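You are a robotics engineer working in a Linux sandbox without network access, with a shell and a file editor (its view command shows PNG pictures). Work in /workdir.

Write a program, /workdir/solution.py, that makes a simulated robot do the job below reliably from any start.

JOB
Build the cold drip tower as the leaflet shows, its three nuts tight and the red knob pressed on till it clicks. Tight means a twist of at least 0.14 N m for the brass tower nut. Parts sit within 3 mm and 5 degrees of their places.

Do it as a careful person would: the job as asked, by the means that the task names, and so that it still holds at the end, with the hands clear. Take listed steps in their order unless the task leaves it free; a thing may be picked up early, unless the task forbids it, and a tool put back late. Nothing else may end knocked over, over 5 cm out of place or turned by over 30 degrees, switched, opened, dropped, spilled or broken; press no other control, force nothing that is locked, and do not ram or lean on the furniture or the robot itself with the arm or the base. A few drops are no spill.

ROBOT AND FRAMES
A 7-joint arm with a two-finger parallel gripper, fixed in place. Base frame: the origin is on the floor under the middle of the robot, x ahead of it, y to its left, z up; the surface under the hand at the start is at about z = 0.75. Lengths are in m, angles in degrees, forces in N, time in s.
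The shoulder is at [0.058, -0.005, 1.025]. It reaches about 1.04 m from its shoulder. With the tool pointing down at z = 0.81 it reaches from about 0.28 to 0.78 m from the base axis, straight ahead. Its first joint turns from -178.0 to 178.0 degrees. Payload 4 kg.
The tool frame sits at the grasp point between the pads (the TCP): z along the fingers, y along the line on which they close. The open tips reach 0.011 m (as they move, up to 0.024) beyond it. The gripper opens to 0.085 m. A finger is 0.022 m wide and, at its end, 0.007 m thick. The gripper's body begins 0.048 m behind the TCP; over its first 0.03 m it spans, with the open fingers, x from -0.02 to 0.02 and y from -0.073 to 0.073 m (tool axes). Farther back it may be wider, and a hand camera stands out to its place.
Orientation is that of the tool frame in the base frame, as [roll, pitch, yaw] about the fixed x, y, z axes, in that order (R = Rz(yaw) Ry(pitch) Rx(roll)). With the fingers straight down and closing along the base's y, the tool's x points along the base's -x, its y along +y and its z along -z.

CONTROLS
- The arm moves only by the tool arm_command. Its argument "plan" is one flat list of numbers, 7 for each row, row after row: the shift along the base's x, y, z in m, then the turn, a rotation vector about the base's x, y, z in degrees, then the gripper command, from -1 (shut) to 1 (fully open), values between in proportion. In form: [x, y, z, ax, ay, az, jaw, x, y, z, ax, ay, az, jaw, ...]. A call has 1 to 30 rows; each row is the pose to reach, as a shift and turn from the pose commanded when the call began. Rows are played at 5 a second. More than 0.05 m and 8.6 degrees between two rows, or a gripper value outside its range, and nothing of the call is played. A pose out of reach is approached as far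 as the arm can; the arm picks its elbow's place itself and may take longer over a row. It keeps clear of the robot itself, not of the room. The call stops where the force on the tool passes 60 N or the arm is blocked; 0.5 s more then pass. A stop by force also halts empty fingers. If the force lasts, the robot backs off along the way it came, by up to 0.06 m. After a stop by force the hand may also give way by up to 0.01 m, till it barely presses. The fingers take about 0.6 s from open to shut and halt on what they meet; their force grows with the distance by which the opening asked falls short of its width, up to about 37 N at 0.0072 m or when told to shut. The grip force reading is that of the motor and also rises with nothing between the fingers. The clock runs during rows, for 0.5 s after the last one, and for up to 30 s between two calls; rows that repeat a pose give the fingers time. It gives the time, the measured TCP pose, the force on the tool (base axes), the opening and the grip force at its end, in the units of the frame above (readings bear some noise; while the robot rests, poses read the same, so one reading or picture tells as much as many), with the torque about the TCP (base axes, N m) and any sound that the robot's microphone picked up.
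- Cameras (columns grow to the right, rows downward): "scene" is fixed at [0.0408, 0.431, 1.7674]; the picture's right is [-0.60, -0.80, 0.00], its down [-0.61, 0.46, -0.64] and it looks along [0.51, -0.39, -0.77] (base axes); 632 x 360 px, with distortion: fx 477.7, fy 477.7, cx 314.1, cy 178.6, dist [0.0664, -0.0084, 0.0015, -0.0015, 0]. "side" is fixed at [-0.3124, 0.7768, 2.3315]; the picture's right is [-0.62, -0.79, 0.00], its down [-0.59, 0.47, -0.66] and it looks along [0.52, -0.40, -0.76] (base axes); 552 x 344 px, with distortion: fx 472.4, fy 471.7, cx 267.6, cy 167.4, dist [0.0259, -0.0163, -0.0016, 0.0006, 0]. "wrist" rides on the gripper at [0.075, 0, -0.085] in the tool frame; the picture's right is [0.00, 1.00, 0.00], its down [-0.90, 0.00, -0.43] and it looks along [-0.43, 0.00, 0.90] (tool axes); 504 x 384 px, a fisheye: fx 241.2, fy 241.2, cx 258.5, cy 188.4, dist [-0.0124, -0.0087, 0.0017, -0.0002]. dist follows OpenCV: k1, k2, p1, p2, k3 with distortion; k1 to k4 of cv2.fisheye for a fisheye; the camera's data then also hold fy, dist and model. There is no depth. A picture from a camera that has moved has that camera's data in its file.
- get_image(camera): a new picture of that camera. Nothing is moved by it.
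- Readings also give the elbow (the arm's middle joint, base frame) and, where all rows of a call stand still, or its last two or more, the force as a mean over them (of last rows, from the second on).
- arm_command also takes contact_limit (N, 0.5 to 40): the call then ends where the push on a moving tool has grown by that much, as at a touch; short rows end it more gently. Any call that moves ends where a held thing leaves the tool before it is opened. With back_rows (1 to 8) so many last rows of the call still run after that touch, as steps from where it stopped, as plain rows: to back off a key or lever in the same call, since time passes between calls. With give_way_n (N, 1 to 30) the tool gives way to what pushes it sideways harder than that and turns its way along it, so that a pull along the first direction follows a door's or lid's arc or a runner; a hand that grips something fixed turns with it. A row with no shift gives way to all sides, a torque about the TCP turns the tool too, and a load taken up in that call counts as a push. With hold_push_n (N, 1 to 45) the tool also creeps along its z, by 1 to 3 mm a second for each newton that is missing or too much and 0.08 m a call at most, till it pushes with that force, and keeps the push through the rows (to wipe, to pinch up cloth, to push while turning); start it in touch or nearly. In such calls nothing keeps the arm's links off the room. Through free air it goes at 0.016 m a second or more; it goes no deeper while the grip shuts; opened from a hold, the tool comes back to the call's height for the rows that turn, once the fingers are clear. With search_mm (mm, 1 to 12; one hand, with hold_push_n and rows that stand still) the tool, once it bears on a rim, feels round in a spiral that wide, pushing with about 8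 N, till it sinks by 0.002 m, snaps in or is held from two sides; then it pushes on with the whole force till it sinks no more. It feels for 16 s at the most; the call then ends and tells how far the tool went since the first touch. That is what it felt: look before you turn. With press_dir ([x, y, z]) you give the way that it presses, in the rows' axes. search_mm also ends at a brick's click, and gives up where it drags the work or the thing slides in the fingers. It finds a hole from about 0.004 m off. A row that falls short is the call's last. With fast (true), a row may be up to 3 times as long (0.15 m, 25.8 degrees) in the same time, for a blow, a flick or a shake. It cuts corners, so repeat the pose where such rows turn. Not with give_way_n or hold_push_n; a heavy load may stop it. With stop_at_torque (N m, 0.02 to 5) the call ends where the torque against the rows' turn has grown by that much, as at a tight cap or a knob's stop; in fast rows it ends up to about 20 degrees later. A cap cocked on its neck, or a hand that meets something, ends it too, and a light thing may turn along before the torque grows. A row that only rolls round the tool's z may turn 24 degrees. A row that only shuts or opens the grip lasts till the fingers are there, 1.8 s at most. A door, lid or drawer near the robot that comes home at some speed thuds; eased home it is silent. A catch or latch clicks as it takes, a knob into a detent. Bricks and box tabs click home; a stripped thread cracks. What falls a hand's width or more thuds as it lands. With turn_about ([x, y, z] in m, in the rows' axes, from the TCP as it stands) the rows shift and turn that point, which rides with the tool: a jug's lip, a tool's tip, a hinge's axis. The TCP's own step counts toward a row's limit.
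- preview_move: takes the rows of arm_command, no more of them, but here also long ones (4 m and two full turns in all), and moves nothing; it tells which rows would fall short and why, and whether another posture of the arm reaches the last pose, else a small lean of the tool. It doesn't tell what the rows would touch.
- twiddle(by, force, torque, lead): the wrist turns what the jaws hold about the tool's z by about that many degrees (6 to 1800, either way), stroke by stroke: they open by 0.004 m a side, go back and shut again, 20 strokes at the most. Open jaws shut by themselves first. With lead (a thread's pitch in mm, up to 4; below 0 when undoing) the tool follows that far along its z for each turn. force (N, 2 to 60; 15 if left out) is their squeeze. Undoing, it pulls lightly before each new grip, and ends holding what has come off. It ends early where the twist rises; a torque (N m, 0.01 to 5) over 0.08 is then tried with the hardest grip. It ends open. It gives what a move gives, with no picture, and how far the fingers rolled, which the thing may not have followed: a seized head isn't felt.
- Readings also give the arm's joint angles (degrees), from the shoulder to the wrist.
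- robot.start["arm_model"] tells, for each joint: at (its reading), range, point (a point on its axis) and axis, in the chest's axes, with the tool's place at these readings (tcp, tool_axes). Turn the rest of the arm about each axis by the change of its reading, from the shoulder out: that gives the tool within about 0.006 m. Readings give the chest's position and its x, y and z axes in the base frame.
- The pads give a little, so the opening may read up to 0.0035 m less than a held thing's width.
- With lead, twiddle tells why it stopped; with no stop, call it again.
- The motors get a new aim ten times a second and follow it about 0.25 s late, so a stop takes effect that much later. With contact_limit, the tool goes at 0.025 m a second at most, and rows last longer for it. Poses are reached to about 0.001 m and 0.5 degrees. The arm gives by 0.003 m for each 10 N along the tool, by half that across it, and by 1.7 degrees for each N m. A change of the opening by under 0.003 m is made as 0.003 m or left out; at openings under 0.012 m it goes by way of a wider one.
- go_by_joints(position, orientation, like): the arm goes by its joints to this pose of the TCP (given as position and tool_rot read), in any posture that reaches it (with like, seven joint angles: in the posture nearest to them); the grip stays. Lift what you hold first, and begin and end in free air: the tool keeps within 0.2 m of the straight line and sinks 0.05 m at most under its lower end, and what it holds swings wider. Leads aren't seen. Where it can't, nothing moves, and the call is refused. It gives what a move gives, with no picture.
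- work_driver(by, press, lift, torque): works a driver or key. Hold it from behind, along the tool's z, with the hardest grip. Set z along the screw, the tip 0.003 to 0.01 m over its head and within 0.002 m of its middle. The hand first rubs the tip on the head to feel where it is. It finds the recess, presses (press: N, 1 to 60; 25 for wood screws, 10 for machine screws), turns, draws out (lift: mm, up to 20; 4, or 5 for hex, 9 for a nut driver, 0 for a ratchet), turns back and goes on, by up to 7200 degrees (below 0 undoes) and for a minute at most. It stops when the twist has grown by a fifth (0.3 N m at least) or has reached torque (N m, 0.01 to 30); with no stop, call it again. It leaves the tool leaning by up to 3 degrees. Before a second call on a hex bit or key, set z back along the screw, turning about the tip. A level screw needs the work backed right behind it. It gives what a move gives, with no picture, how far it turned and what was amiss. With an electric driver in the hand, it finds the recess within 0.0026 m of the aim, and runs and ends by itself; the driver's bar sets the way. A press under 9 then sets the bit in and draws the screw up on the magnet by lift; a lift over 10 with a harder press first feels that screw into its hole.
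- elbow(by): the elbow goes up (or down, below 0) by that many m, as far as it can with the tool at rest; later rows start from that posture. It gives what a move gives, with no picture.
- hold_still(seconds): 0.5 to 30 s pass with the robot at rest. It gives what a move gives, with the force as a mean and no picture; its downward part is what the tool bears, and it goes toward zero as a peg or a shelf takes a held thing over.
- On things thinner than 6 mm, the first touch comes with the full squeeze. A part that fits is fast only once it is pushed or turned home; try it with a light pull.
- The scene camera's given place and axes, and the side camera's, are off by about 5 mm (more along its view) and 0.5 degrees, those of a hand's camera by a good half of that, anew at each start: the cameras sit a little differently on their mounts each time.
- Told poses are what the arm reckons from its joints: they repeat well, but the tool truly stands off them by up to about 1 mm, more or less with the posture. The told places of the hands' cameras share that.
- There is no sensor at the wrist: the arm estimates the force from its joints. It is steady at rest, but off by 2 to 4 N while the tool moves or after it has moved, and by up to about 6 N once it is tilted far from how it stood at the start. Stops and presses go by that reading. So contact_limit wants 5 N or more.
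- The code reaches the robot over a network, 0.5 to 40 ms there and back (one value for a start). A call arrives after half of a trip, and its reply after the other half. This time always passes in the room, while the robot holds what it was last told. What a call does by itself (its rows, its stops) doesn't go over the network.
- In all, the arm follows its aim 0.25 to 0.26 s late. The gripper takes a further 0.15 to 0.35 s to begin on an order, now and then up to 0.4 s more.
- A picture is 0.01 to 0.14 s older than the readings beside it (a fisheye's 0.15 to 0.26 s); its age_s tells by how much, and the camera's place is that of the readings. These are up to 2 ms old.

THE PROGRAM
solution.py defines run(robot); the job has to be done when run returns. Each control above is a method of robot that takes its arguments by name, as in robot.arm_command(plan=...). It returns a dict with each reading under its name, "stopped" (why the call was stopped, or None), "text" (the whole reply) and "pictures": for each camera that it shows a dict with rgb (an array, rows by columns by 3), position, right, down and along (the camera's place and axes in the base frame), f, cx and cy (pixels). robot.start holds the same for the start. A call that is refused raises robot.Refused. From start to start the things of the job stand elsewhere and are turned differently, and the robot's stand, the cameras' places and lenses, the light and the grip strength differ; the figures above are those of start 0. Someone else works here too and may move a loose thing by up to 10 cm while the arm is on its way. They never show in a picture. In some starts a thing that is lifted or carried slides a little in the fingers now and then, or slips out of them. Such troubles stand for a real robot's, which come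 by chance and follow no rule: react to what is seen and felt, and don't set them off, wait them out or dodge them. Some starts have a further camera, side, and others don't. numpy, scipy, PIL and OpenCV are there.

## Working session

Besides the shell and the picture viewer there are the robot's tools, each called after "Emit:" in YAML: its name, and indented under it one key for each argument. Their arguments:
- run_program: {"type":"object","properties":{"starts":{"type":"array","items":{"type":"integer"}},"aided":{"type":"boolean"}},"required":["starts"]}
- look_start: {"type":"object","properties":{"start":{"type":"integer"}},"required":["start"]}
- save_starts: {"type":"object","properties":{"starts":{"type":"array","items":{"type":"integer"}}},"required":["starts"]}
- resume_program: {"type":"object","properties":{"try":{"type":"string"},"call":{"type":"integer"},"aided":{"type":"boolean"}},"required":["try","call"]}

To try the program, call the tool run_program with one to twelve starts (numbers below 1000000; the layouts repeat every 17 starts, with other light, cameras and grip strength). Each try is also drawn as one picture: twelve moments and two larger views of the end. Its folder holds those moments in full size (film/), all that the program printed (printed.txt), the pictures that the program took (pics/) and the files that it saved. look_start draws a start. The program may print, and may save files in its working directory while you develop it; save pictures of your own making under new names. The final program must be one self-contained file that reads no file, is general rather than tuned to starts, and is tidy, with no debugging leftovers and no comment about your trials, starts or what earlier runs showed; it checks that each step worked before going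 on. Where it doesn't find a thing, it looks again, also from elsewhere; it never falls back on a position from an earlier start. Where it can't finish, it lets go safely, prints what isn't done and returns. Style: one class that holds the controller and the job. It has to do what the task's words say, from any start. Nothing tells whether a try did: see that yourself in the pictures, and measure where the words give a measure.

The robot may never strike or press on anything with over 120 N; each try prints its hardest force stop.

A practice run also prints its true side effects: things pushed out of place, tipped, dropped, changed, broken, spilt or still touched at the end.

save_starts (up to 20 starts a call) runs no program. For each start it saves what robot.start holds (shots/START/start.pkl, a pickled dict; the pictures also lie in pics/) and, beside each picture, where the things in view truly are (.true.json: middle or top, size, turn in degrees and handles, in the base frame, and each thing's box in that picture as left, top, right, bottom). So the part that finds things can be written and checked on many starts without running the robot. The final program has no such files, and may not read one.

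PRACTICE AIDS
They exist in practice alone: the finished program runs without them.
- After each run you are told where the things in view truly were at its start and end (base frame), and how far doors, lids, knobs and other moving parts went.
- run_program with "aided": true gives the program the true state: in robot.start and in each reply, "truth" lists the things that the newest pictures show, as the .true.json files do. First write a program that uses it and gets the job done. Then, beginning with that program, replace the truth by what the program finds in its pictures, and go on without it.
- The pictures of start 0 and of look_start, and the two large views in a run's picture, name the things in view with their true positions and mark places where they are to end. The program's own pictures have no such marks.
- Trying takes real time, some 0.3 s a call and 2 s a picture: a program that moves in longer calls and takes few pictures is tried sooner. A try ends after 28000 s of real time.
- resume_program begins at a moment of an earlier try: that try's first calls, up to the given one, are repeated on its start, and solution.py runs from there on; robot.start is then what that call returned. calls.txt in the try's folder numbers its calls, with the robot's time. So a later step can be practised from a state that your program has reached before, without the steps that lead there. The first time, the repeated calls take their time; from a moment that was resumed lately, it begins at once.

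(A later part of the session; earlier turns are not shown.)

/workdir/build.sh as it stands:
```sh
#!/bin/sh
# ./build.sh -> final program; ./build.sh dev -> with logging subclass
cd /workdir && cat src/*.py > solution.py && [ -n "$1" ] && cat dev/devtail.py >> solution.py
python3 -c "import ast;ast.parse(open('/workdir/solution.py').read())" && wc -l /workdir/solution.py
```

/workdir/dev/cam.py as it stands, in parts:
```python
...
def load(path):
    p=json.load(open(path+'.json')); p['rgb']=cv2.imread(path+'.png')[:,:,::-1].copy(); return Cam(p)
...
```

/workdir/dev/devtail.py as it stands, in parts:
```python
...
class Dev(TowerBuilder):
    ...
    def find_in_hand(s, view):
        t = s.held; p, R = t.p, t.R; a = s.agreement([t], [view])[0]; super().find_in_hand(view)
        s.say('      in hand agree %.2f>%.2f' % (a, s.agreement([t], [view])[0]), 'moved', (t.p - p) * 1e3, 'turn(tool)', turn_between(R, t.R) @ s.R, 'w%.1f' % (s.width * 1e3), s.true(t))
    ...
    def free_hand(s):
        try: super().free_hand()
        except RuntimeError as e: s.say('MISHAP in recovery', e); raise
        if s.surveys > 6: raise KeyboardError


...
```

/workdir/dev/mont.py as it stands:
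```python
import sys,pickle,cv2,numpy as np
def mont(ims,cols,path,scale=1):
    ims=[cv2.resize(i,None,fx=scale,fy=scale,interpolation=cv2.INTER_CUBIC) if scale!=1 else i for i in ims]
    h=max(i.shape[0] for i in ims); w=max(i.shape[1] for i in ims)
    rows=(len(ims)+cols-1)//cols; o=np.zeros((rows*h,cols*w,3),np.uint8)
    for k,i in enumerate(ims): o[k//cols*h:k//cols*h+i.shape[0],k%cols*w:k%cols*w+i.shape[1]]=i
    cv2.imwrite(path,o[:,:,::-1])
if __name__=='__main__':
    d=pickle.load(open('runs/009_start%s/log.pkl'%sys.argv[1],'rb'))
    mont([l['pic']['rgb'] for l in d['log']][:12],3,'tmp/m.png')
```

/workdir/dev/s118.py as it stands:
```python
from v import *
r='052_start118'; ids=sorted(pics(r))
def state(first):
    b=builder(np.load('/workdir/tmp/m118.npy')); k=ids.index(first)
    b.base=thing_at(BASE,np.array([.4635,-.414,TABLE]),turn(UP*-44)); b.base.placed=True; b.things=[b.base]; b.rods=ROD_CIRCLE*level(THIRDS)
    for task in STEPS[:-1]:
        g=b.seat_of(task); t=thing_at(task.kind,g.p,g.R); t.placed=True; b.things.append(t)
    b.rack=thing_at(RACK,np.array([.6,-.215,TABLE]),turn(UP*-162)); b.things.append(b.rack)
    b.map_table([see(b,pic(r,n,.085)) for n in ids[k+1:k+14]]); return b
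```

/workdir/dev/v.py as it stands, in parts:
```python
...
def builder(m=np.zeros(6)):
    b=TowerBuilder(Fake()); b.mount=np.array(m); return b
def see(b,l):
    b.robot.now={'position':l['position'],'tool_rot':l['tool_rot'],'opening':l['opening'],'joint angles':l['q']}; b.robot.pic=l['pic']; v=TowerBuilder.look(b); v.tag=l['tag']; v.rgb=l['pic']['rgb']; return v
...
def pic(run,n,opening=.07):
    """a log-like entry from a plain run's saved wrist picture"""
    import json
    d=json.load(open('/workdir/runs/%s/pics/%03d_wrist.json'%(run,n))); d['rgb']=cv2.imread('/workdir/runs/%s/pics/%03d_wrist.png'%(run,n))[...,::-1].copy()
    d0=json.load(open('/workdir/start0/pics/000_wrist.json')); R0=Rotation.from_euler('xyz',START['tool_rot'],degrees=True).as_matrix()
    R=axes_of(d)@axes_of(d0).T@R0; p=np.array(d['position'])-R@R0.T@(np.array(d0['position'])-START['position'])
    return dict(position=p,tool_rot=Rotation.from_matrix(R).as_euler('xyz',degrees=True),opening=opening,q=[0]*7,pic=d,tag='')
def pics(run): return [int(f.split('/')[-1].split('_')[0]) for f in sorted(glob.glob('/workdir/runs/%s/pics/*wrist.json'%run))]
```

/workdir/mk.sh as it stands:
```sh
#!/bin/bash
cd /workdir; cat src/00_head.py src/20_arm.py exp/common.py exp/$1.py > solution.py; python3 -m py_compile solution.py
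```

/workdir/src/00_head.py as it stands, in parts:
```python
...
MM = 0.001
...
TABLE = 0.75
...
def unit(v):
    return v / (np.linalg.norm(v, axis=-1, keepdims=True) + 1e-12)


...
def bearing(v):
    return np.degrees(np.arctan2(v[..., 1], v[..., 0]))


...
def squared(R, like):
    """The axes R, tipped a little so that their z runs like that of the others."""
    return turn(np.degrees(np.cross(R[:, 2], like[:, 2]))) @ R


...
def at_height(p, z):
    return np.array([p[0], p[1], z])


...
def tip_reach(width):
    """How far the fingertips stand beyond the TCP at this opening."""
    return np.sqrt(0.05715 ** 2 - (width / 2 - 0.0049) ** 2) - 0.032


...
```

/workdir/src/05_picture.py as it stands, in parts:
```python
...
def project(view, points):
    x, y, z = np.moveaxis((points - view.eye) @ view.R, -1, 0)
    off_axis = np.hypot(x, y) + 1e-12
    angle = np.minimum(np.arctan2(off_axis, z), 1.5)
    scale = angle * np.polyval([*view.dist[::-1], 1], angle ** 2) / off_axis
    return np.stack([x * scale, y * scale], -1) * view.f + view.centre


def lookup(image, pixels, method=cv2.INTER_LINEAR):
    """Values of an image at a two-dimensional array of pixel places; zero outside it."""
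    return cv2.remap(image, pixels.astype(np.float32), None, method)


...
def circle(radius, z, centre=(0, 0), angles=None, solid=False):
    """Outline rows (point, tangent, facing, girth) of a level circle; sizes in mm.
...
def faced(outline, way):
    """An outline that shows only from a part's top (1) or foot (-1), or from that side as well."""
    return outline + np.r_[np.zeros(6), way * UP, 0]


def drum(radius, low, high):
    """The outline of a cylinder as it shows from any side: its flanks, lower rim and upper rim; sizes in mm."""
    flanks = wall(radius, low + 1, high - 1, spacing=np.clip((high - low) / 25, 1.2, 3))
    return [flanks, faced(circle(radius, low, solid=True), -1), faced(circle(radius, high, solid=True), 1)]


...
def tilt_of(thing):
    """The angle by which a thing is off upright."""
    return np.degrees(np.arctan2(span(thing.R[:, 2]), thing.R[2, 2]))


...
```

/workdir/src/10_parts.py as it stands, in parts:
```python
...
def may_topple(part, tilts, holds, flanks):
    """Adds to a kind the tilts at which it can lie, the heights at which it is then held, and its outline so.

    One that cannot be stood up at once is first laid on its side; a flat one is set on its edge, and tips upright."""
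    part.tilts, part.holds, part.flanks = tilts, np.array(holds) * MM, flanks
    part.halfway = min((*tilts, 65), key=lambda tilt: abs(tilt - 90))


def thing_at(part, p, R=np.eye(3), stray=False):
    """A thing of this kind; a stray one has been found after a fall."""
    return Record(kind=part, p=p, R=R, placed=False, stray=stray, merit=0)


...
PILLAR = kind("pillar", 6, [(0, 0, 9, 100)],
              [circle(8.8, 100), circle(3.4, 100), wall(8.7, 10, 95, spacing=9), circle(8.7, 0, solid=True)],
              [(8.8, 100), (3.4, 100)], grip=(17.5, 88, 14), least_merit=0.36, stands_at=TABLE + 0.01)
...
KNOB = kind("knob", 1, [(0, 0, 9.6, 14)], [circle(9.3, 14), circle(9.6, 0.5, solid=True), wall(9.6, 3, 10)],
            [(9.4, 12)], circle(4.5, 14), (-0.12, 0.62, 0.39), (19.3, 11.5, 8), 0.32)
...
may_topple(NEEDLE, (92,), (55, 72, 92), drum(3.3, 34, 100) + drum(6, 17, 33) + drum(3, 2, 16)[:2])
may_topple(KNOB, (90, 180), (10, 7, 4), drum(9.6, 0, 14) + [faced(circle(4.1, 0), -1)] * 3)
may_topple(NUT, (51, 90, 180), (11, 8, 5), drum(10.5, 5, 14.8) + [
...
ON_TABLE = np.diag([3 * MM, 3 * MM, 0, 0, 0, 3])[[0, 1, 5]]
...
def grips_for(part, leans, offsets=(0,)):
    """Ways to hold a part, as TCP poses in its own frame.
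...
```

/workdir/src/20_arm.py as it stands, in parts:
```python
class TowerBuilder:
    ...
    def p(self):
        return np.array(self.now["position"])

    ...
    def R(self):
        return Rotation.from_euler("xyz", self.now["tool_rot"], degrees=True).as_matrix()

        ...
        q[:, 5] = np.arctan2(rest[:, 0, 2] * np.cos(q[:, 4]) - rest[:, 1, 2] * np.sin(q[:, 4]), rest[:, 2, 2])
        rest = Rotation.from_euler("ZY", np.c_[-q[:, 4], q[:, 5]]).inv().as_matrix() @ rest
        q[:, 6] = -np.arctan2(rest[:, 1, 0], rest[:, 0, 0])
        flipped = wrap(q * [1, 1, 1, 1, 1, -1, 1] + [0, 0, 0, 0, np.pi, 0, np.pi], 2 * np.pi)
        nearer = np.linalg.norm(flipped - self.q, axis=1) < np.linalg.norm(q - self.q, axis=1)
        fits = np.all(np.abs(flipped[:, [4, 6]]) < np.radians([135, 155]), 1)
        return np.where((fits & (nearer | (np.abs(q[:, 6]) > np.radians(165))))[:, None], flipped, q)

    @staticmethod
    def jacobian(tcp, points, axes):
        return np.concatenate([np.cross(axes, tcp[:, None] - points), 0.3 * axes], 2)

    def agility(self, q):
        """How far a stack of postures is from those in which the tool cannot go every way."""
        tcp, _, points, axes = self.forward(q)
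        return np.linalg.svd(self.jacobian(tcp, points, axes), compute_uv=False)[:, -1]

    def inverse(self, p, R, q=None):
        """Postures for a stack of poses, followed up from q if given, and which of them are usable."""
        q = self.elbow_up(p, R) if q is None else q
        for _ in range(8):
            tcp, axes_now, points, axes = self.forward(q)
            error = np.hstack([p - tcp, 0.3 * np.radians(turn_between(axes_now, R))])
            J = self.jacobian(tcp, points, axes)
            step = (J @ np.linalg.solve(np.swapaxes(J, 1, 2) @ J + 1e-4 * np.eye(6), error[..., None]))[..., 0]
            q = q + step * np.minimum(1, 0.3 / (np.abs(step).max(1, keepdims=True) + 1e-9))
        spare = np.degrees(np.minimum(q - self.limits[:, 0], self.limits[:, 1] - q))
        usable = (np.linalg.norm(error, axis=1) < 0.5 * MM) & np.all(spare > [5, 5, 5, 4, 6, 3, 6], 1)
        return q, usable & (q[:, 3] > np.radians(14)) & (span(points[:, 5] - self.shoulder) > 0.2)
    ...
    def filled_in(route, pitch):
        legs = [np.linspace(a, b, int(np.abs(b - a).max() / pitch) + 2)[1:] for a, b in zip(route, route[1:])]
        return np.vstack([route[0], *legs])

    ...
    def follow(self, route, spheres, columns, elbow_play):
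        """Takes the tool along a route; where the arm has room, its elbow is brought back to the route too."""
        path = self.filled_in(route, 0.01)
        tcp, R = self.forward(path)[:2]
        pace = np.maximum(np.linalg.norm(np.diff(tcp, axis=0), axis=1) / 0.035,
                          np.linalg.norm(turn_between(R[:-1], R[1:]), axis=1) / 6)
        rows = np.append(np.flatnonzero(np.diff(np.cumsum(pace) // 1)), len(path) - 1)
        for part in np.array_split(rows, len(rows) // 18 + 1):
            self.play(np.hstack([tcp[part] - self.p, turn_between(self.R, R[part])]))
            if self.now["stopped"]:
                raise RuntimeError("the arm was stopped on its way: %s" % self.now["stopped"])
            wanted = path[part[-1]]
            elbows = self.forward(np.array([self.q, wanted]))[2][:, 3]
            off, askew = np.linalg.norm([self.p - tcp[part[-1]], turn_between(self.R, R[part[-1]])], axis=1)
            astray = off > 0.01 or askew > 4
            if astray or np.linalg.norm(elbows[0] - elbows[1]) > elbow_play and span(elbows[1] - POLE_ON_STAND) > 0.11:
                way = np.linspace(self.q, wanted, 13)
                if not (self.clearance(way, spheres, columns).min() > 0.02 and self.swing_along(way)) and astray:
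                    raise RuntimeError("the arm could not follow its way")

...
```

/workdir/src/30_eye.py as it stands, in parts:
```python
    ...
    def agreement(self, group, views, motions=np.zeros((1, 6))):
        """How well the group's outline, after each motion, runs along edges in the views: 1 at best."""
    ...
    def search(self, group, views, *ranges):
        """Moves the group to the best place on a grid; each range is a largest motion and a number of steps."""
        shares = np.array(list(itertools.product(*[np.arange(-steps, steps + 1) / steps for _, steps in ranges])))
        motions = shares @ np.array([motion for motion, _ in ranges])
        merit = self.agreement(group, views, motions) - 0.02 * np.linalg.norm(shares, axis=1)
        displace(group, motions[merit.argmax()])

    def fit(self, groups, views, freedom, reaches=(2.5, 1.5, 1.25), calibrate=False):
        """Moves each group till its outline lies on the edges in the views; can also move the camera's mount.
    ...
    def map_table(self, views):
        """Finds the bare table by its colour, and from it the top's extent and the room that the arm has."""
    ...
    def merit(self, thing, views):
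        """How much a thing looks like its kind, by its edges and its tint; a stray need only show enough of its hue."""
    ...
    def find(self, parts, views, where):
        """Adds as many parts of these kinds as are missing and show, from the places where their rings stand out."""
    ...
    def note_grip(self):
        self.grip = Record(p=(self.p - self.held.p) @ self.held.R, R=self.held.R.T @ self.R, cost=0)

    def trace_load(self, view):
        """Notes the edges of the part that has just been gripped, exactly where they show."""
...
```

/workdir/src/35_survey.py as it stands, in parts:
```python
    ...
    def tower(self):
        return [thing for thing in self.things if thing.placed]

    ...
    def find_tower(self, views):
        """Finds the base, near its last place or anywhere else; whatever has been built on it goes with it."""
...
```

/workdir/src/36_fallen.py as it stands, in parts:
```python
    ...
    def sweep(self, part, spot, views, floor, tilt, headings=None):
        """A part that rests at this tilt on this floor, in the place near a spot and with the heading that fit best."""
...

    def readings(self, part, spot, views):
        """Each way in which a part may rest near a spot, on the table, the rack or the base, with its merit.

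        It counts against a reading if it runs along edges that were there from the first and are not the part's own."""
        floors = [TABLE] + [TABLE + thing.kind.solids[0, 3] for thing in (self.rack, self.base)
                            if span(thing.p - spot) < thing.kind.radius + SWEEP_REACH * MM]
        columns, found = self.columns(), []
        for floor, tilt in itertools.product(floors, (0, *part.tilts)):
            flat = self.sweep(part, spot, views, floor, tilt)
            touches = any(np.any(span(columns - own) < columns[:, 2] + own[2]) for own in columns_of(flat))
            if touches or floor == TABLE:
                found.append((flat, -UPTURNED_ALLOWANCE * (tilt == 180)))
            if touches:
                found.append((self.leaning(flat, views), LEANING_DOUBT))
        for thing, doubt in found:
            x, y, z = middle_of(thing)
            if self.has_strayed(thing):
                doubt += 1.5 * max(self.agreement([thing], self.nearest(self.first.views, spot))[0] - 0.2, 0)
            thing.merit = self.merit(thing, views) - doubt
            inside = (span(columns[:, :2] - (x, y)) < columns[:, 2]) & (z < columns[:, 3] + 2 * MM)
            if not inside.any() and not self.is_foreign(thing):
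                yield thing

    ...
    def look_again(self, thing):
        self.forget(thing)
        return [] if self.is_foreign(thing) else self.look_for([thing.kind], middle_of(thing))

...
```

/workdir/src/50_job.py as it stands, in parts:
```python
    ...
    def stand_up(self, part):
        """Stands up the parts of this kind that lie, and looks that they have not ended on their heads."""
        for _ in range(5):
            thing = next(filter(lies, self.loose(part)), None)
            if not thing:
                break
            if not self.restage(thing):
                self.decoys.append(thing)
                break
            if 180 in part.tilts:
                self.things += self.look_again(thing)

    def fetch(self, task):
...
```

```bash
cd /workdir && python3 - <<'E'
def sub(f,a,b,n=1):
    s=open(f).read(); assert s.count(a)==n,(f,a,s.count(a)); open(f,'w').write(s.replace(a,b))
sub('src/50_job.py','''                self.things += self.look_again(thing)
''','''                unsure = self.look_again(thing)
                self.things += unsure
''')
sub('src/20_arm.py','path = self.filled_in(route, 0.01)','path = self.filled_in(route, 0.004)')
sub('src/10_parts.py','''may_topple(KNOB, (90, 180), (10, 7, 4), drum(9.6, 0, 14) + [faced(circle(4.1, 0), -1)] * 3)''',
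 '''may_topple(KNOB, (90, 180), (10, 7, 4), drum(9.7, 0, 14)[:2] + drum(9, 0, 15)[2:] + [faced(circle(3.8, 0), -1)] * 3)''')
sub('src/36_fallen.py','''    def readings(self, part, spot, views):''','''    @staticmethod
    def wrong_way_round(knob, views):
        """What speaks against this pose of the knob: its bore should show dark in its foot, and not in its top."""
        against = 0
        for view, (height, way) in itertools.product(views, ((0, -1), (15, 1))):
            facing = way * unit(view.eye - knob.p) @ knob.R[:, 2]
            if facing > 0.1:
                rings = np.array([circle(radius, height, angles=range(0, 360, 24))[:, :3] for radius in (6.5, 1.8)])
                face, middle = np.log(lookup(view.image, project(view, knob.p + rings @ knob.R.T))[..., 0] + 12).mean(1)
                against += way * max(face - middle, 0) + 0.5 * facing ** 2 * (way < 0)
        return np.clip(0.6 * against, 0, 0.3)

    def readings(self, part, spot, views):''')
sub('src/36_fallen.py','''            thing.merit = self.merit(thing, views) - doubt
''','''            if part is KNOB:
                doubt += self.wrong_way_round(thing, views)
            thing.merit = self.merit(thing, views) - doubt
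''')
E
cd dev; cat > t104.py <<'E'
from s118 import *
b=state(905)
sets=[((1014,1019,1024),90),((1120,1125,1131),90),((1138,1143,1149),90),((1186,1191,1197),180),((1334,1339,1345),180),((1383,1388,1394),90),((1460,1465,1470),90),((1476,1481,1486),90)]
for ns,tr in sets:
    vs=[see(b,pic(r,n,.028 if ns[0] in(1014,1186,1383) else .085)) for n in ns]; out=[]
    for tilt,hs in ((0,None),(90,np.arange(0,120,10)),(90,np.arange(180,300,10)),(180,None)):
        t=b.sweep(KNOB,np.array([.26,-.55,TABLE]),vs,TABLE,tilt,hs)
        out.append('t%d h%.0f %.2f-%.2f'%(tilt,bearing(t.R[:,2]),b.merit(t,vs),b.wrong_way_round(t,vs)))
    print(ns[0],tr,' | '.join(out))
for s in range(119,128):
    run='052_start%d'%s; n=sorted(pics(run))[-5]; b=builder(); l=pic(run,n,.035); vs=[see(b,l)]; out=[]
    for tilt in (0,180):
        t=b.sweep(KNOB,at_height(l['position'],TABLE),vs,TABLE,tilt); out.append('t%d %.2f-%.2f'%(tilt,b.agreement([t],vs)[0],b.wrong_way_round(t,vs*3)))
    print(s,n,out)
E
python3 t104.py; cd ..; python3 - <<'E'
import glob,re,json,numpy as np
fs=sorted(glob.glob('/workdir/runs/052_start126/pics/*_wrist.json'),key=lambda f:int(re.search(r'/(\d+)_w',f).group(1)))
print(' '.join('%s:%d'%(f.split('/')[-1].split('_')[0],json.load(open(f))['position'][2]*1e3) for f in fs[20:150]))
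E
```

```text
1014 90 t0 h0 0.41-0.04 | t90 h59 0.53-0.00 | t90 h-121 0.51-0.30 | t180 h0 0.29-0.30
1120 90 t0 h0 0.43-0.00 | t90 h60 0.53-0.00 | t90 h-121 0.56-0.21 | t180 h-0 0.32-0.30
1138 90 t0 h0 0.44-0.00 | t90 h60 0.53-0.00 | t90 h-121 0.57-0.22 | t180 h0 0.34-0.30
1186 180 t0 h0 0.70-0.30 | t90 h20 0.28-0.00 | t90 h-89 0.35-0.00 | t180 h-0 0.80-0.00
1334 180 t0 h0 0.72-0.30 | t90 h33 0.43-0.00 | t90 h-170 0.42-0.00 | t180 h-0 0.82-0.00
1383 90 t0 h0 0.45-0.00 | t90 h60 0.62-0.00 | t90 h-119 0.56-0.30 | t180 h-0 0.31-0.30
1460 90 t0 h0 0.42-0.00 | t90 h65 0.54-0.00 | t90 h-119 0.57-0.08 | t180 h0 0.29-0.30
1476 90 t0 h0 0.41-0.00 | t90 h60 0.56-0.00 | t90 h-119 0.58-0.16 | t180 h0 0.33-0.30
119 838 ['t0 0.67-0.13', 't180 0.36-0.30']
120 863 ['t0 0.81-0.00', 't180 0.58-0.30']
121 1678 ['t0 0.67-0.00', 't180 0.42-0.30']
122 792 ['t0 0.81-0.00', 't180 0.64-0.30']
123 845 ['t0 0.51-0.00', 't180 0.33-0.30']
124 889 ['t0 0.79-0.00', 't180 0.60-0.30']
125 843 ['t0 0.67-0.00', 't180 0.40-0.30']
126 1447 ['t0 0.80-0.00', 't180 0.53-0.30']
127 1137 ['t0 0.66-0.00', 't180 0.32-0.30']
099:866 106:909 114:907 121:1144 137:1184 141:1183 145:1184 149:1183 154:1184 158:1183 162:1184 167:1184 171:1185 175:1185 179:1183 183:1184 187:1184 195:952 199:896 203:893 209:1158 233:1151 241:902 245:863 249:859 255:1125 266:938 286:1151 289:1151 296:1020 300:969 304:964 311:1220 325:1151 333:1019 337:968 341:964 350:1220 362:1151 370:1020 374:969 378:964 384:1220 430:1206 433:1217 478:1206 481:1216 527:1205 536:1022 581:980 588:1020 603:1020 608:1193 612:1194 616:1194 620:1194 624:1194 629:1194 633:1193 637:1193 641:1195 645:1194 649:1194 653:1193 657:1193 661:1194 670:1020 674:969 678:965 684:1221 699:1152 702:1152 709:1125 714:941 718:938 720:938 735:1151 738:1151 744:907 748:869 752:865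 758:1132 767:1152 775:948 779:900 783:895 789:1160 812:1152 819:954 823:915 827:910 833:1175 852:1152 860:904 864:864 868:861 874:1126 889:1151 892:1151 898:1025 902:973 906:970 911:1226 920:1151 927:1024 931:973 935:969 940:1225 971:1151 978:1025 982:973 986:969 991:1225 1000:1151 1003:1151 1009:926 1013:887 1017:884 1023:1150 1032:1151 1039:909 1043:869 1047:865 1056:1192 1060:1191 1064:1192 1068:1191 1072:1191 1076:1192 1080:1191
```

```bash
cd /workdir && python3 - <<'E'
import cv2,numpy as np
ids=[341,350,362,378,384,430,433,478,481,527,536,581,588,603,670,678,684,699]
ims=[]
for i in ids:
    im=cv2.imread(f'runs/052_start126/pics/{i}_wrist.png')[110:370,175:335]
    c=cv2.resize(im,None,fx=1.6,fy=1.6,interpolation=cv2.INTER_CUBIC); cv2.putText(c,str(i),(3,15),0,0.5,(255,255,255),1); ims.append(c)
cv2.imwrite('tmp/p126.png',np.vstack([np.hstack(ims[i:i+6]) for i in range(0,len(ims),6)]))
E
```

```text
(no output)
```

View /workdir/tmp/p126.png

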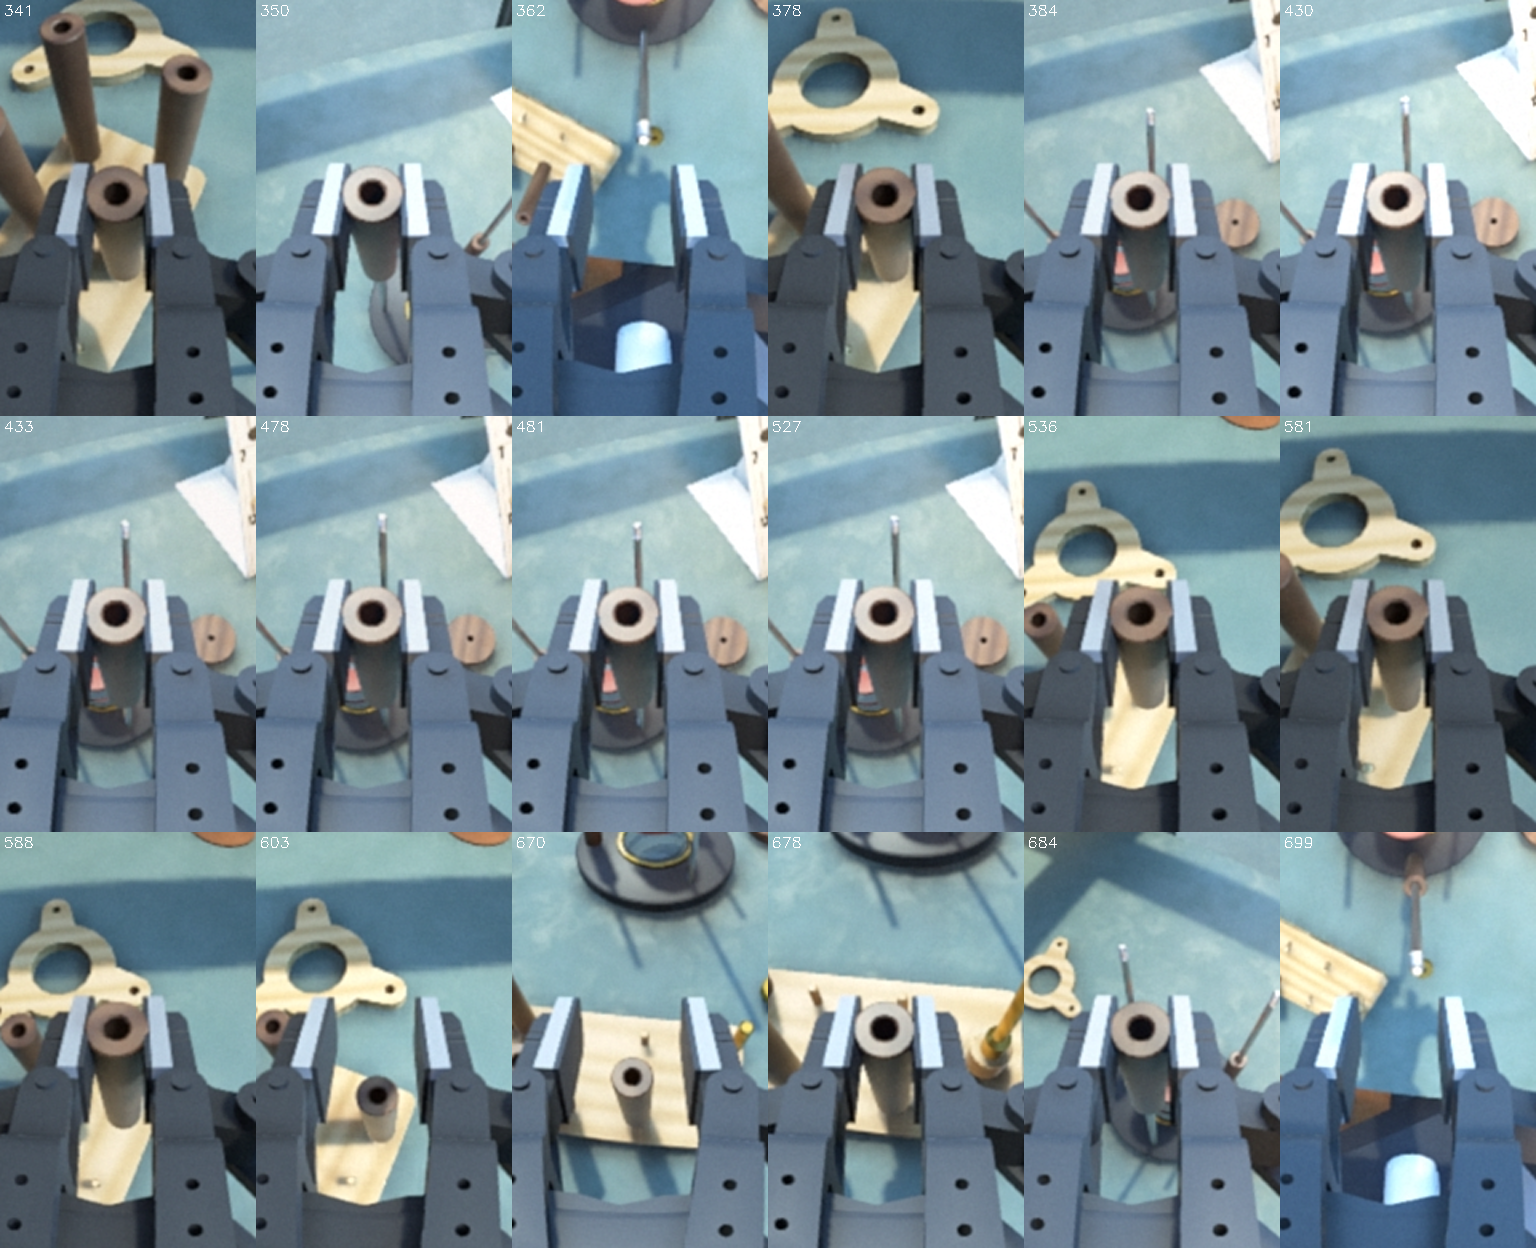

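```bash
cd /workdir/dev && cat > t105.py <<'E'
from v import *
import json
from multiprocessing import Pool
def one(s):
    run='052_start%d'%s; ids=sorted(pics(run)); z=[json.load(open('/workdir/runs/%s/pics/%03d_wrist.json'%(run,n)))['position'][2] for n in ids]
    b=builder(); views=[see(b,pic(run,n,.085)) for n in ids[1:15]]
    b.find_tower(views)
    for _ in range(2): b.fit([b.tower()],views,ON_TABLE,(6,4,3,2,1.5),calibrate=True)
    b.map_table(views); b.find([PILLAR],views,b.top)
    b.fit([[t] for t in b.things],views,ON_TABLE,(3,2,1.5,1.25),calibrate=True); m=b.mount; out=[]
    np.save('/workdir/tmp/m_%d.npy'%s,m)
    for k in range(2,len(ids)-1):
        if .955<z[k]<.975 and .002<z[k-1]-z[k]<.007 and .045<z[k-2]-z[k-1]<.057 and z[k+1]>1.21:
            b=builder(m); l=pic(run,ids[k],.0175); v=see(b,l)
            lean=np.degrees(np.arccos(-b.R[2,2])); g=grips_for(PILLAR,(lean,))[0]; R=squared(b.R@g.R.T,np.eye(3))
            t=thing_at(PILLAR,at_height(b.p-R@g.p,PILLAR.stands_at),R); b.things=[t]; b.fit([[t]],[v],ON_TABLE/[2,2,1,1,1,1])
            b.held=t; b.note_grip(); b.trace_load(v); a0=b.agreement([t],[v])[0]
            v=see(b,pic(run,ids[k+1],.0175)); x,y,zz=b.R.T; pads=b.p+zz*(tip_reach(b.width)-PILLAR.grip_depth/2)
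            sw=np.r_[np.cross(y*np.radians(1),t.p-pads),y]; across=np.r_[np.cross(y,t.R[:,2])*MM,0,0,0]
            G=np.array(list(itertools.product(np.arange(-7,7.1,.5),np.arange(-1.5,1.6,.5)))); me=b.agreement([t],[v],G@[sw,across]); zero=me[np.abs(G).max(1)==0][0]
            only=G[:,1]==0; flat=G[:,0]==0
            p0=t.p.copy(); b.find_in_hand(v)
            out.append('%d %d lean %.0f n %d a0 %.2f zero %.2f across %.2f | swing %.1f %.2f | both %s %.2f | found %s tilt %.1f %.2f'%(s,ids[k],lean,len(b.traced),a0,zero,me[flat].max(),G[only][me[only].argmax(),0],me[only].max(),G[me.argmax()],me.max(),((t.p-p0)*1e3).round(1),tilt_of(t),b.agreement([t],[v])[0]))
    return out
with Pool(3) as p:
    for o in p.map(one,range(118,128)): print('\n'.join(o))
E
time python3 t105.py
```

```text
118 247 lean 58 n 36 a0 0.64 zero 0.65 across 0.66 | swing 0.0 0.65 | both [ 0.  -0.5] 0.66 | found [-0.1 -0.1  0. ] tilt 0.3 0.66
118 290 lean 58 n 46 a0 0.73 zero 0.68 across 0.68 | swing 0.5 0.70 | both [0.5 0. ] 0.70 | found [ 0.2 -0.1 -0. ] tilt 0.3 0.69
118 323 lean 58 n 40 a0 0.73 zero 0.69 across 0.69 | swing 0.5 0.70 | both [0.5 0. ] 0.70 | found [ 0.1 -0.   0. ] tilt 0.2 0.69
118 539 lean 25 n 47 a0 0.68 zero 0.52 across 0.54 | swing -1.0 0.59 | both [ 6.5 -1.5] 0.61 | found [-0.  0. -0.] tilt 0.3 0.52
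118 568 lean 25 n 44 a0 0.74 zero 0.64 across 0.64 | swing 0.0 0.64 | both [0. 0.] 0.64 | found [ 0.  -0.   0.1] tilt 0.3 0.65
118 599 lean 25 n 46 a0 0.68 zero 0.58 across 0.58 | swing -0.5 0.58 | both [-0.5  0. ] 0.58 | found [ 0. -0.  0.] tilt 0.3 0.58
118 836 lean 8 n 35 a0 0.06 zero -0.13 across -0.08 | swing -6.5 0.14 | both [-6.5 -1. ] 0.18 | found [ 0. -0.  0.] tilt 0.3 -0.12
119 224 lean 58 n 42 a0 0.72 zero 0.77 across 0.77 | swing 0.5 0.77 | both [0.5 0.5] 0.78 | found [ 0.1  0.  -0. ] tilt 0.2 0.77
119 258 lean 58 n 42 a0 0.67 zero 0.66 across 0.67 | swing 0.5 0.67 | both [ 0.5 -0.5] 0.68 | found [ 0.1 -0.1 -0. ] tilt 0.4 0.67
119 294 lean 58 n 45 a0 0.70 zero 0.69 across 0.69 | swing 0.0 0.69 | both [0.5 0.5] 0.69 | found [-0.  0. -0.] tilt 0.4 0.69
119 479 lean 25 n 46 a0 0.67 zero 0.55 across 0.55 | swing 0.0 0.55 | both [ 6.  -1.5] 0.63 | found [ 0.  0. -0.] tilt 0.2 0.54
119 514 lean 25 n 44 a0 0.69 zero 0.59 across 0.61 | swing -0.5 0.62 | both [-0.5  0.5] 0.62 | found [-0.1 -0.   0. ] tilt 0.0 0.59
119 543 lean 25 n 51 a0 0.71 zero 0.68 across 0.68 | swing 0.0 0.68 | both [0. 0.] 0.68 | found [ 0.2 -0.  -0. ] tilt 0.4 0.67
119 780 lean 8 n 35 a0 0.33 zero 0.00 across 0.02 | swing -5.0 0.17 | both [-4.5  0.5] 0.19 | found [-0.   0.1 -0. ] tilt 0.1 0.01
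120 195 lean 58 n 30 a0 0.51 zero 0.61 across 0.70 | swing 1.0 0.65 | both [ 0.5 -0.5] 0.70 | found [0.1 0.1 0. ] tilt 0.5 0.61
120 228 lean 58 n 45 a0 0.74 zero 0.51 across 0.66 | swing 2.5 0.63 | both [1.5 1. ] 0.68 | found [ 0.2 -0.1 -3.4] tilt 0.1 0.68
120 268 lean 58 n 48 a0 0.72 zero 0.78 across 0.78 | swing 0.5 0.79 | both [0.5 0. ] 0.79 | found [-0.1 -0.  -0. ] tilt 0.2 0.78
120 481 lean 25 n 48 a0 0.69 zero 0.23 across 0.37 | swing -7.0 0.33 | both [-1.5 -1.5] 0.46 | found [  0.    0.1 -11.9] tilt 0.2 0.58
120 511 lean 25 n 47 a0 0.66 zero 0.58 across 0.58 | swing -0.5 0.61 | both [-1.  -0.5] 0.62 | found [ 0.  -0.   0.1] tilt 0.1 0.58
120 541 lean 25 n 47 a0 0.61 zero 0.58 across 0.58 | swing 0.0 0.58 | both [0. 0.] 0.58 | found [-0.  -0.   0.1] tilt 0.2 0.58
120 802 lean 8 n 36 a0 0.19 zero 0.07 across 0.12 | swing -3.5 0.27 | both [-3.5  0. ] 0.27 | found [-0.1  0.1 -0.1] tilt 0.4 0.07
121 245 lean 58 n 46 a0 0.59 zero 0.65 across 0.65 | swing -1.0 0.71 | both [-1.5  0.5] 0.71 | found [-0.2 -0.2 -0.1] tilt 0.4 0.65
121 338 lean 58 n 48 a0 0.72 zero 0.73 across 0.73 | swing 0.5 0.73 | both [0.5 0.5] 0.74 | found [ 0.1 -0.1  0. ] tilt 0.2 0.73
121 379 lean 58 n 48 a0 0.74 zero 0.63 across 0.63 | swing 0.5 0.65 | both [0.5 0. ] 0.65 | found [ 0.2 -0.  -0. ] tilt 0.3 0.63
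121 564 lean 25 n 47 a0 0.66 zero 0.56 across 0.56 | swing 0.0 0.56 | both [ 6.  -1.5] 0.63 | found [0.1 0.  0. ] tilt 0.3 0.56
121 601 lean 25 n 44 a0 0.74 zero 0.56 across 0.57 | swing 0.0 0.56 | both [-0.5 -0.5] 0.58 | found [-0.  0.  0.] tilt 0.1 0.57
121 697 lean 25 n 46 a0 0.71 zero 0.63 across 0.63 | swing -0.5 0.63 | both [-0.5  0. ] 0.63 | found [0.4 0.  0. ] tilt 0.2 0.64
122 208 lean 58 n 22 a0 0.36 zero 0.42 across 0.59 | swing 2.0 0.57 | both [ 0.5 -1.5] 0.60 | found [-0.7 -2.3  0. ] tilt 0.1 0.65
122 242 lean 58 n 43 a0 0.69 zero 0.72 across 0.72 | swing 0.5 0.72 | both [0.5 0. ] 0.72 | found [ 0.2 -0.1  0. ] tilt 0.2 0.72
122 279 lean 58 n 43 a0 0.71 zero 0.70 across 0.70 | swing 0.5 0.71 | both [0.5 0. ] 0.71 | found [ 0. -0.  0.] tilt 0.1 0.70
122 466 lean 25 n 43 a0 0.69 zero 0.53 across 0.53 | swing 0.0 0.53 | both [ 7.  -1.5] 0.61 | found [-0.  0. -0.] tilt 0.1 0.53
122 495 lean 25 n 47 a0 0.71 zero 0.62 across 0.62 | swing 0.0 0.62 | both [0. 0.] 0.62 | found [ 0.1 -0.1  0. ] tilt 0.1 0.62
122 524 lean 25 n 45 a0 0.66 zero 0.61 across 0.61 | swing 0.0 0.61 | both [0. 0.] 0.61 | found [ 0.1 -0.1  0.1] tilt 0.2 0.62
122 737 lean 8 n 37 a0 0.38 zero 0.04 across 0.09 | swing -3.5 0.25 | both [-3.5  0.5] 0.26 | found [ 0.2 -0.2 -8.9] tilt 0.2 0.11
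123 180 lean 58 n 40 a0 0.57 zero 0.72 across 0.72 | swing 0.0 0.72 | both [0. 0.] 0.72 | found [-0.1 -0.   0. ] tilt 0.3 0.72
123 215 lean 58 n 40 a0 0.56 zero 0.68 across 0.72 | swing 0.5 0.69 | both [ 0.  -0.5] 0.72 | found [ 0. -0.  0.] tilt 0.3 0.68
123 298 lean 58 n 41 a0 0.64 zero 0.58 across 0.60 | swing 0.5 0.59 | both [ 1.  -0.5] 0.61 | found [ 0.  -0.1  0.1] tilt 0.2 0.58
123 496 lean 25 n 47 a0 0.74 zero 0.63 across 0.63 | swing -0.5 0.64 | both [-0.5  0. ] 0.64 | found [-0.  0.  0.] tilt 0.3 0.63
123 525 lean 25 n 43 a0 0.72 zero 0.63 across 0.63 | swing 0.0 0.63 | both [0. 0.] 0.63 | found [-0.  0.  0.] tilt 0.2 0.63
123 554 lean 25 n 48 a0 0.78 zero 0.72 across 0.72 | swing 0.0 0.72 | both [0. 0.] 0.72 | found [ 0.1 -0.1  0. ] tilt 0.3 0.72
124 208 lean 58 n 42 a0 0.61 zero 0.67 across 0.67 | swing 0.0 0.67 | both [-0.5 -0.5] 0.68 | found [ 0. -0.  0.] tilt 0.2 0.67
124 244 lean 58 n 41 a0 0.60 zero 0.71 across 0.71 | swing 0.0 0.71 | both [0. 0.] 0.71 | found [-0.   0.1  0. ] tilt 0.2 0.71
124 278 lean 58 n 42 a0 0.66 zero 0.61 across 0.62 | swing 0.0 0.61 | both [ 0.  -0.5] 0.62 | found [-0.2  0.1  0. ] tilt 0.3 0.60
124 546 lean 25 n 46 a0 0.72 zero 0.66 across 0.66 | swing -0.5 0.66 | both [-0.5  0. ] 0.66 | found [ 0.  -0.1  0.1] tilt 0.5 0.64
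124 576 lean 25 n 47 a0 0.76 zero 0.70 across 0.70 | swing 0.0 0.70 | both [0. 0.] 0.70 | found [0. 0. 0.] tilt 0.2 0.71
124 605 lean 25 n 45 a0 0.79 zero 0.69 across 0.69 | swing 0.0 0.69 | both [0. 0.] 0.69 | found [ 0.1 -0.1 -0. ] tilt 0.3 0.69
124 833 lean 8 n 34 a0 0.27 zero -0.01 across -0.01 | swing -4.0 0.25 | both [-4.5  0.5] 0.28 | found [ 0. -0. -0.] tilt 0.2 -0.00
125 178 lean 58 n 46 a0 0.72 zero 0.76 across 0.76 | swing 0.0 0.76 | both [0. 0.] 0.76 | found [-0.  -0.1  0. ] tilt 0.2 0.76
125 213 lean 58 n 47 a0 0.71 zero 0.77 across 0.77 | swing 0.0 0.77 | both [0.5 0.5] 0.77 | found [-0. -0. -0.] tilt 0.3 0.77
125 275 lean 58 n 44 a0 0.70 zero 0.73 across 0.77 | swing 1.0 0.74 | both [0.  0.5] 0.77 | found [ 0.1 -0.1  0. ] tilt 0.2 0.72
125 508 lean 25 n 47 a0 0.69 zero 0.63 across 0.63 | swing -0.5 0.64 | both [ 6.  -1.5] 0.74 | found [-0.   0.  -0.1] tilt 0.2 0.63
125 537 lean 25 n 48 a0 0.69 zero 0.60 across 0.60 | swing -0.5 0.61 | both [-0.5  0. ] 0.61 | found [ 0.1  0.  -0. ] tilt 0.2 0.59
125 567 lean 25 n 47 a0 0.74 zero 0.55 across 0.56 | swing -0.5 0.58 | both [-0.5  0. ] 0.58 | found [ 0.1 -0.   0. ] tilt 0.2 0.55
125 780 lean 8 n 25 a0 0.20 zero -0.10 across -0.01 | swing -6.5 0.13 | both [-5.5  1.5] 0.20 | found [-1.6  0.4  0. ] tilt 0.2 -0.01
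126 304 lean 58 n 32 a0 0.42 zero 0.33 across 0.34 | swing -1.0 0.37 | both [ 1.5 -1.5] 0.39 | found [-0.  0.  0.] tilt 0.4 0.34
126 341 lean 58 n 28 a0 0.42 zero 0.44 across 0.56 | swing 1.0 0.47 | both [ 0.  -1.5] 0.56 | found [ 0.8 -1.5  0. ] tilt 0.4 0.58
126 378 lean 58 n 38 a0 0.66 zero 0.31 across 0.45 | swing 3.5 0.35 | both [-2.   1.5] 0.52 | found [-0.9  1.6  0.1] tilt 0.5 0.45
126 678 lean 58 n 41 a0 0.59 zero 0.47 across 0.51 | swing -0.5 0.47 | both [-0.5 -0.5] 0.51 | found [-0.1  0.   0.2] tilt 0.4 0.49
126 906 lean 25 n 50 a0 0.71 zero 0.58 across 0.66 | swing -2.0 0.61 | both [-0.5 -1. ] 0.69 | found [ 0.3 -0.2 -3.4] tilt 0.2 0.71
126 935 lean 25 n 50 a0 0.75 zero 0.61 across 0.61 | swing -0.5 0.62 | both [-0.5  0.5] 0.62 | found [-0. -0.  0.] tilt 0.2 0.61
126 986 lean 25 n 51 a0 0.73 zero 0.63 across 0.63 | swing 0.0 0.63 | both [0. 0.] 0.63 | found [ 0. -0. -0.] tilt 0.2 0.63
126 1392 lean 14 n 40 a0 0.26 zero 0.08 across 0.08 | swing 7.0 0.14 | both [ 6.5 -0.5] 0.14 | found [ 0.1 -0.  -0. ] tilt 0.3 0.08
127 173 lean 58 n 37 a0 0.69 zero 0.76 across 0.76 | swing 1.0 0.78 | both [1. 0.] 0.78 | found [ 0.1 -0.1 -0. ] tilt 0.1 0.76
127 209 lean 58 n 43 a0 0.73 zero 0.76 across 0.76 | swing 0.5 0.76 | both [0.5 0. ] 0.76 | found [ 0.1  0.1 -0. ] tilt 0.3 0.76
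127 248 lean 58 n 46 a0 0.69 zero 0.70 across 0.71 | swing 1.0 0.72 | both [ 1.  -0.5] 0.74 | found [ 0.3 -0.1  0. ] tilt 0.5 0.72
127 586 lean 25 n 44 a0 0.69 zero 0.63 across 0.63 | swing -0.5 0.65 | both [-0.5  0. ] 0.65 | found [-0.1 -0.  -0. ] tilt 0.2 0.64
127 616 lean 25 n 45 a0 0.69 zero 0.64 across 0.64 | swing 0.0 0.64 | both [0. 0.] 0.64 | found [0.1 0.  0.1] tilt 0.3 0.63
127 647 lean 25 n 41 a0 0.61 zero 0.56 across 0.56 | swing -0.5 0.58 | both [-0.5  0. ] 0.58 | found [-0.1 -0.   0. ] tilt 0.4 0.57
127 1075 lean 0 n 35 a0 0.25 zero -0.03 across 0.01 | swing -7.0 0.24 | both [-7.   0.5] 0.25 | found [ 0. -0. -0.] tilt 0.3 -0.03
real	1m13.984s
user	2m13.443s
sys	0m1.735s
```

```bash
cd /workdir && sed -n 1,40p dev/devtail.py | cut -c1-220; sed -n 145,200p dev/devtail.py | cut -c1-240
```

```text
import pickle, time, traceback
FULL = False
LAY = []; FLIP = True
STRESS = 0; OVER = []
DROPS, MORE = [], 0
MISSEAT = []
np.set_printoptions(suppress=True, linewidth=200, precision=1)
NAMES = {'tower base': BASE, 'wooden pillar': PILLAR, 'ring shelf': SHELF, 'banded carafe': CARAFE, 'carafe funnel': FUNNEL, 'amber grounds glass': AMBER,
         'steel filter': FILTER, 'spreader dish': DISH, 'blue water glass': BLUE, 'valve needle': NEEDLE, 'wooden lid': LID}


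class KeyboardError(Exception): pass


class Spy:
    def __init__(s, robot): s.r = robot; s.start = robot.start; s.Refused = robot.Refused; s.last = None; s.n = 0
    def __getattr__(s, name):
        def call(**k):
            s.last = getattr(s.r, name)(**k); s.n += 1; return s.last
        return call


class Dev(TowerBuilder):
    def __init__(s, robot):
        super().__init__(Spy(robot)); s.file = open('log.pks', 'wb'); s.out = open('dev.txt', 'w'); s.looks = 0; s.tag = ''; s.t0 = time.time(); s.truth = []; s.known = set(robot.start);  s.rng = np.random.default_rng(in
        s.drops = list(DROPS) + list(s.rng.choice(['shelf', 'shelf', 'pillar', 'filter', 'dish', 'lid', 'knob', 'funnel', 'needle', 'carafe', 'amber glass', 'blue glass'], MORE, replace=False))
    def say(s, *a): print("%4.0f" % s.now["clock"], *[str(x).replace("the force on the tool changed by as much as was asked; the commanded pose now lies on the row's line, as far along as the tool got", "TOUCH") for x in
    def take(s, reply):
        super().take(reply)
        extra = [l for l in reply['text'].split('\n') if l.split(':')[0] not in s.known and not l.startswith(("joints allow", "strokes", "mean force"))]
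        extra = [l for l in extra if not l.startswith('stops so far')]
        if 'heard' in reply['text']: extra.append(repr(reply.get('heard')))
        if extra: s.say('      >', ' | '.join(extra).replace('; the commanded pose is now the measured one', '')[:260], 'foot' if s.held else 'tcp', (s.held.p if s.held else s.p) * 1e3, 'F', s.force, 'w%.1f' % (s.width *
    def state(s):
        return [(t.kind.name, t.p.copy(), t.R.copy(), t.placed, t is s.held) for t in s.things]
    def look(s):
        v = super().look(); r = s.robot.last; s.truth = r.get('truth') or []; s.looks += 1
        pickle.dump(dict(n=s.looks, tag=s.tag, q=s.now['joint angles'], position=s.now['position'], tool_rot=s.now['tool_rot'], opening=s.now['opening'], pic=r['pictures']['wrist'],
def lay(d):
    """drop parts from carrying height over the table, recover them"""
    d.survey()
    for part in LAY:
        failures, dropped = 0, False
        while failures < 4:
            try:
                if failures: d.free_hand(); d.survey()
                if not dropped:
                    things = [t for t in d.loose(part) if not lies(t)]
                    if not things: break
                    t = things[d.rng.integers(len(things))]
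                    if FLIP:
                        for _ in range(40):
                            s0 = d.spots_for(t, [(*(d.base.p + d.rng.normal(0, .25, 3))[:2], .08, 0) for _ in range(5)])[0]
                            r = resting(part, s0.p, TABLE, 115, d.rng.uniform(0, 360)); spot = d.spot_for(part, r.p, r.R, 4 * MM)
                            part.holds, keep = np.array([part.height + k * MM for k in (-3, -1, 1)]), part.holds
                            choice = d.choose([t], grips_from_side(t, spot), spot); part.holds = keep
                            if choice: break
                        if not choice: d.say('NOTE cannot take', part.name); break
                        d.pick(*choice); dropped = True; d.carry(spot); d.sink(spot); d.say('DROP', part.name, d.held.p * 1e3, 'tilt %.0f' % tilt_of(d.held))
                        th = d.let_go(spot); d.forget(th); d.upset = th; raise RuntimeError('dropped on purpose')
                    for _ in range(20):
                        spot = d.spots_for(t, [(*(d.base.p + d.rng.normal(0, .25, 3))[:2], .08, 0) for _ in range(5)])[0]
                        choice = d.choose_move(t, spot)
                        if choice: break
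                    if not choice: d.say('NOTE cannot take', part.name); break
                    d.pick(*choice); dropped = True; d.shift(UP * d.rng.uniform(0.04, 0.12))
                    d.travel(d.stations(part, place(spot.p, spot.R, 0.13), [d.grip], PLACE_SPARE, d.columns())[0].q)
                    d.shift(np.zeros(3), d.R @ [d.rng.uniform(-25, 25), -d.rng.uniform(25, 55), 0]); d.say('DROP', part.name, d.held.p * 1e3, 'tilt %.0f' % tilt_of(d.held))
                    d.set_jaws(d.width + 0.012); d.rest(); d.set_jaws(0); raise RuntimeError('dropped on purpose')
                d.stand_up(part)
                d.say('NOTE recovered', part.name, [round(tilt_of(t)) for t in d.loose(part)]); break
            except RuntimeError as e:
                d.say('MISHAP', e); failures += 1
        else:
            d.upset = None; d.give_up()


def run(robot):
    d = Dev(robot)
    try: lay(d) if LAY else d.work()
    except Exception: d.say(traceback.format_exc()); print(traceback.format_exc()[-600:])
    d.say('END real %.0f' % (time.time() - d.t0))
```

```bash
cd /workdir && sed -i 's/^LAY = \[\]; FLIP = True/LAY = [KNOB, NUT, LID, KNOB, DISH, FUNNEL]; FLIP = True/; s/if s.surveys > 6/if s.surveys > 12/' dev/devtail.py && ./build.sh dev && awk 'length>120' src/*.py; df -h /workdir | tail -1
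```

```text
2044 /workdir/solution.py
/dev/vda        252G   11G   71G  14% /
```

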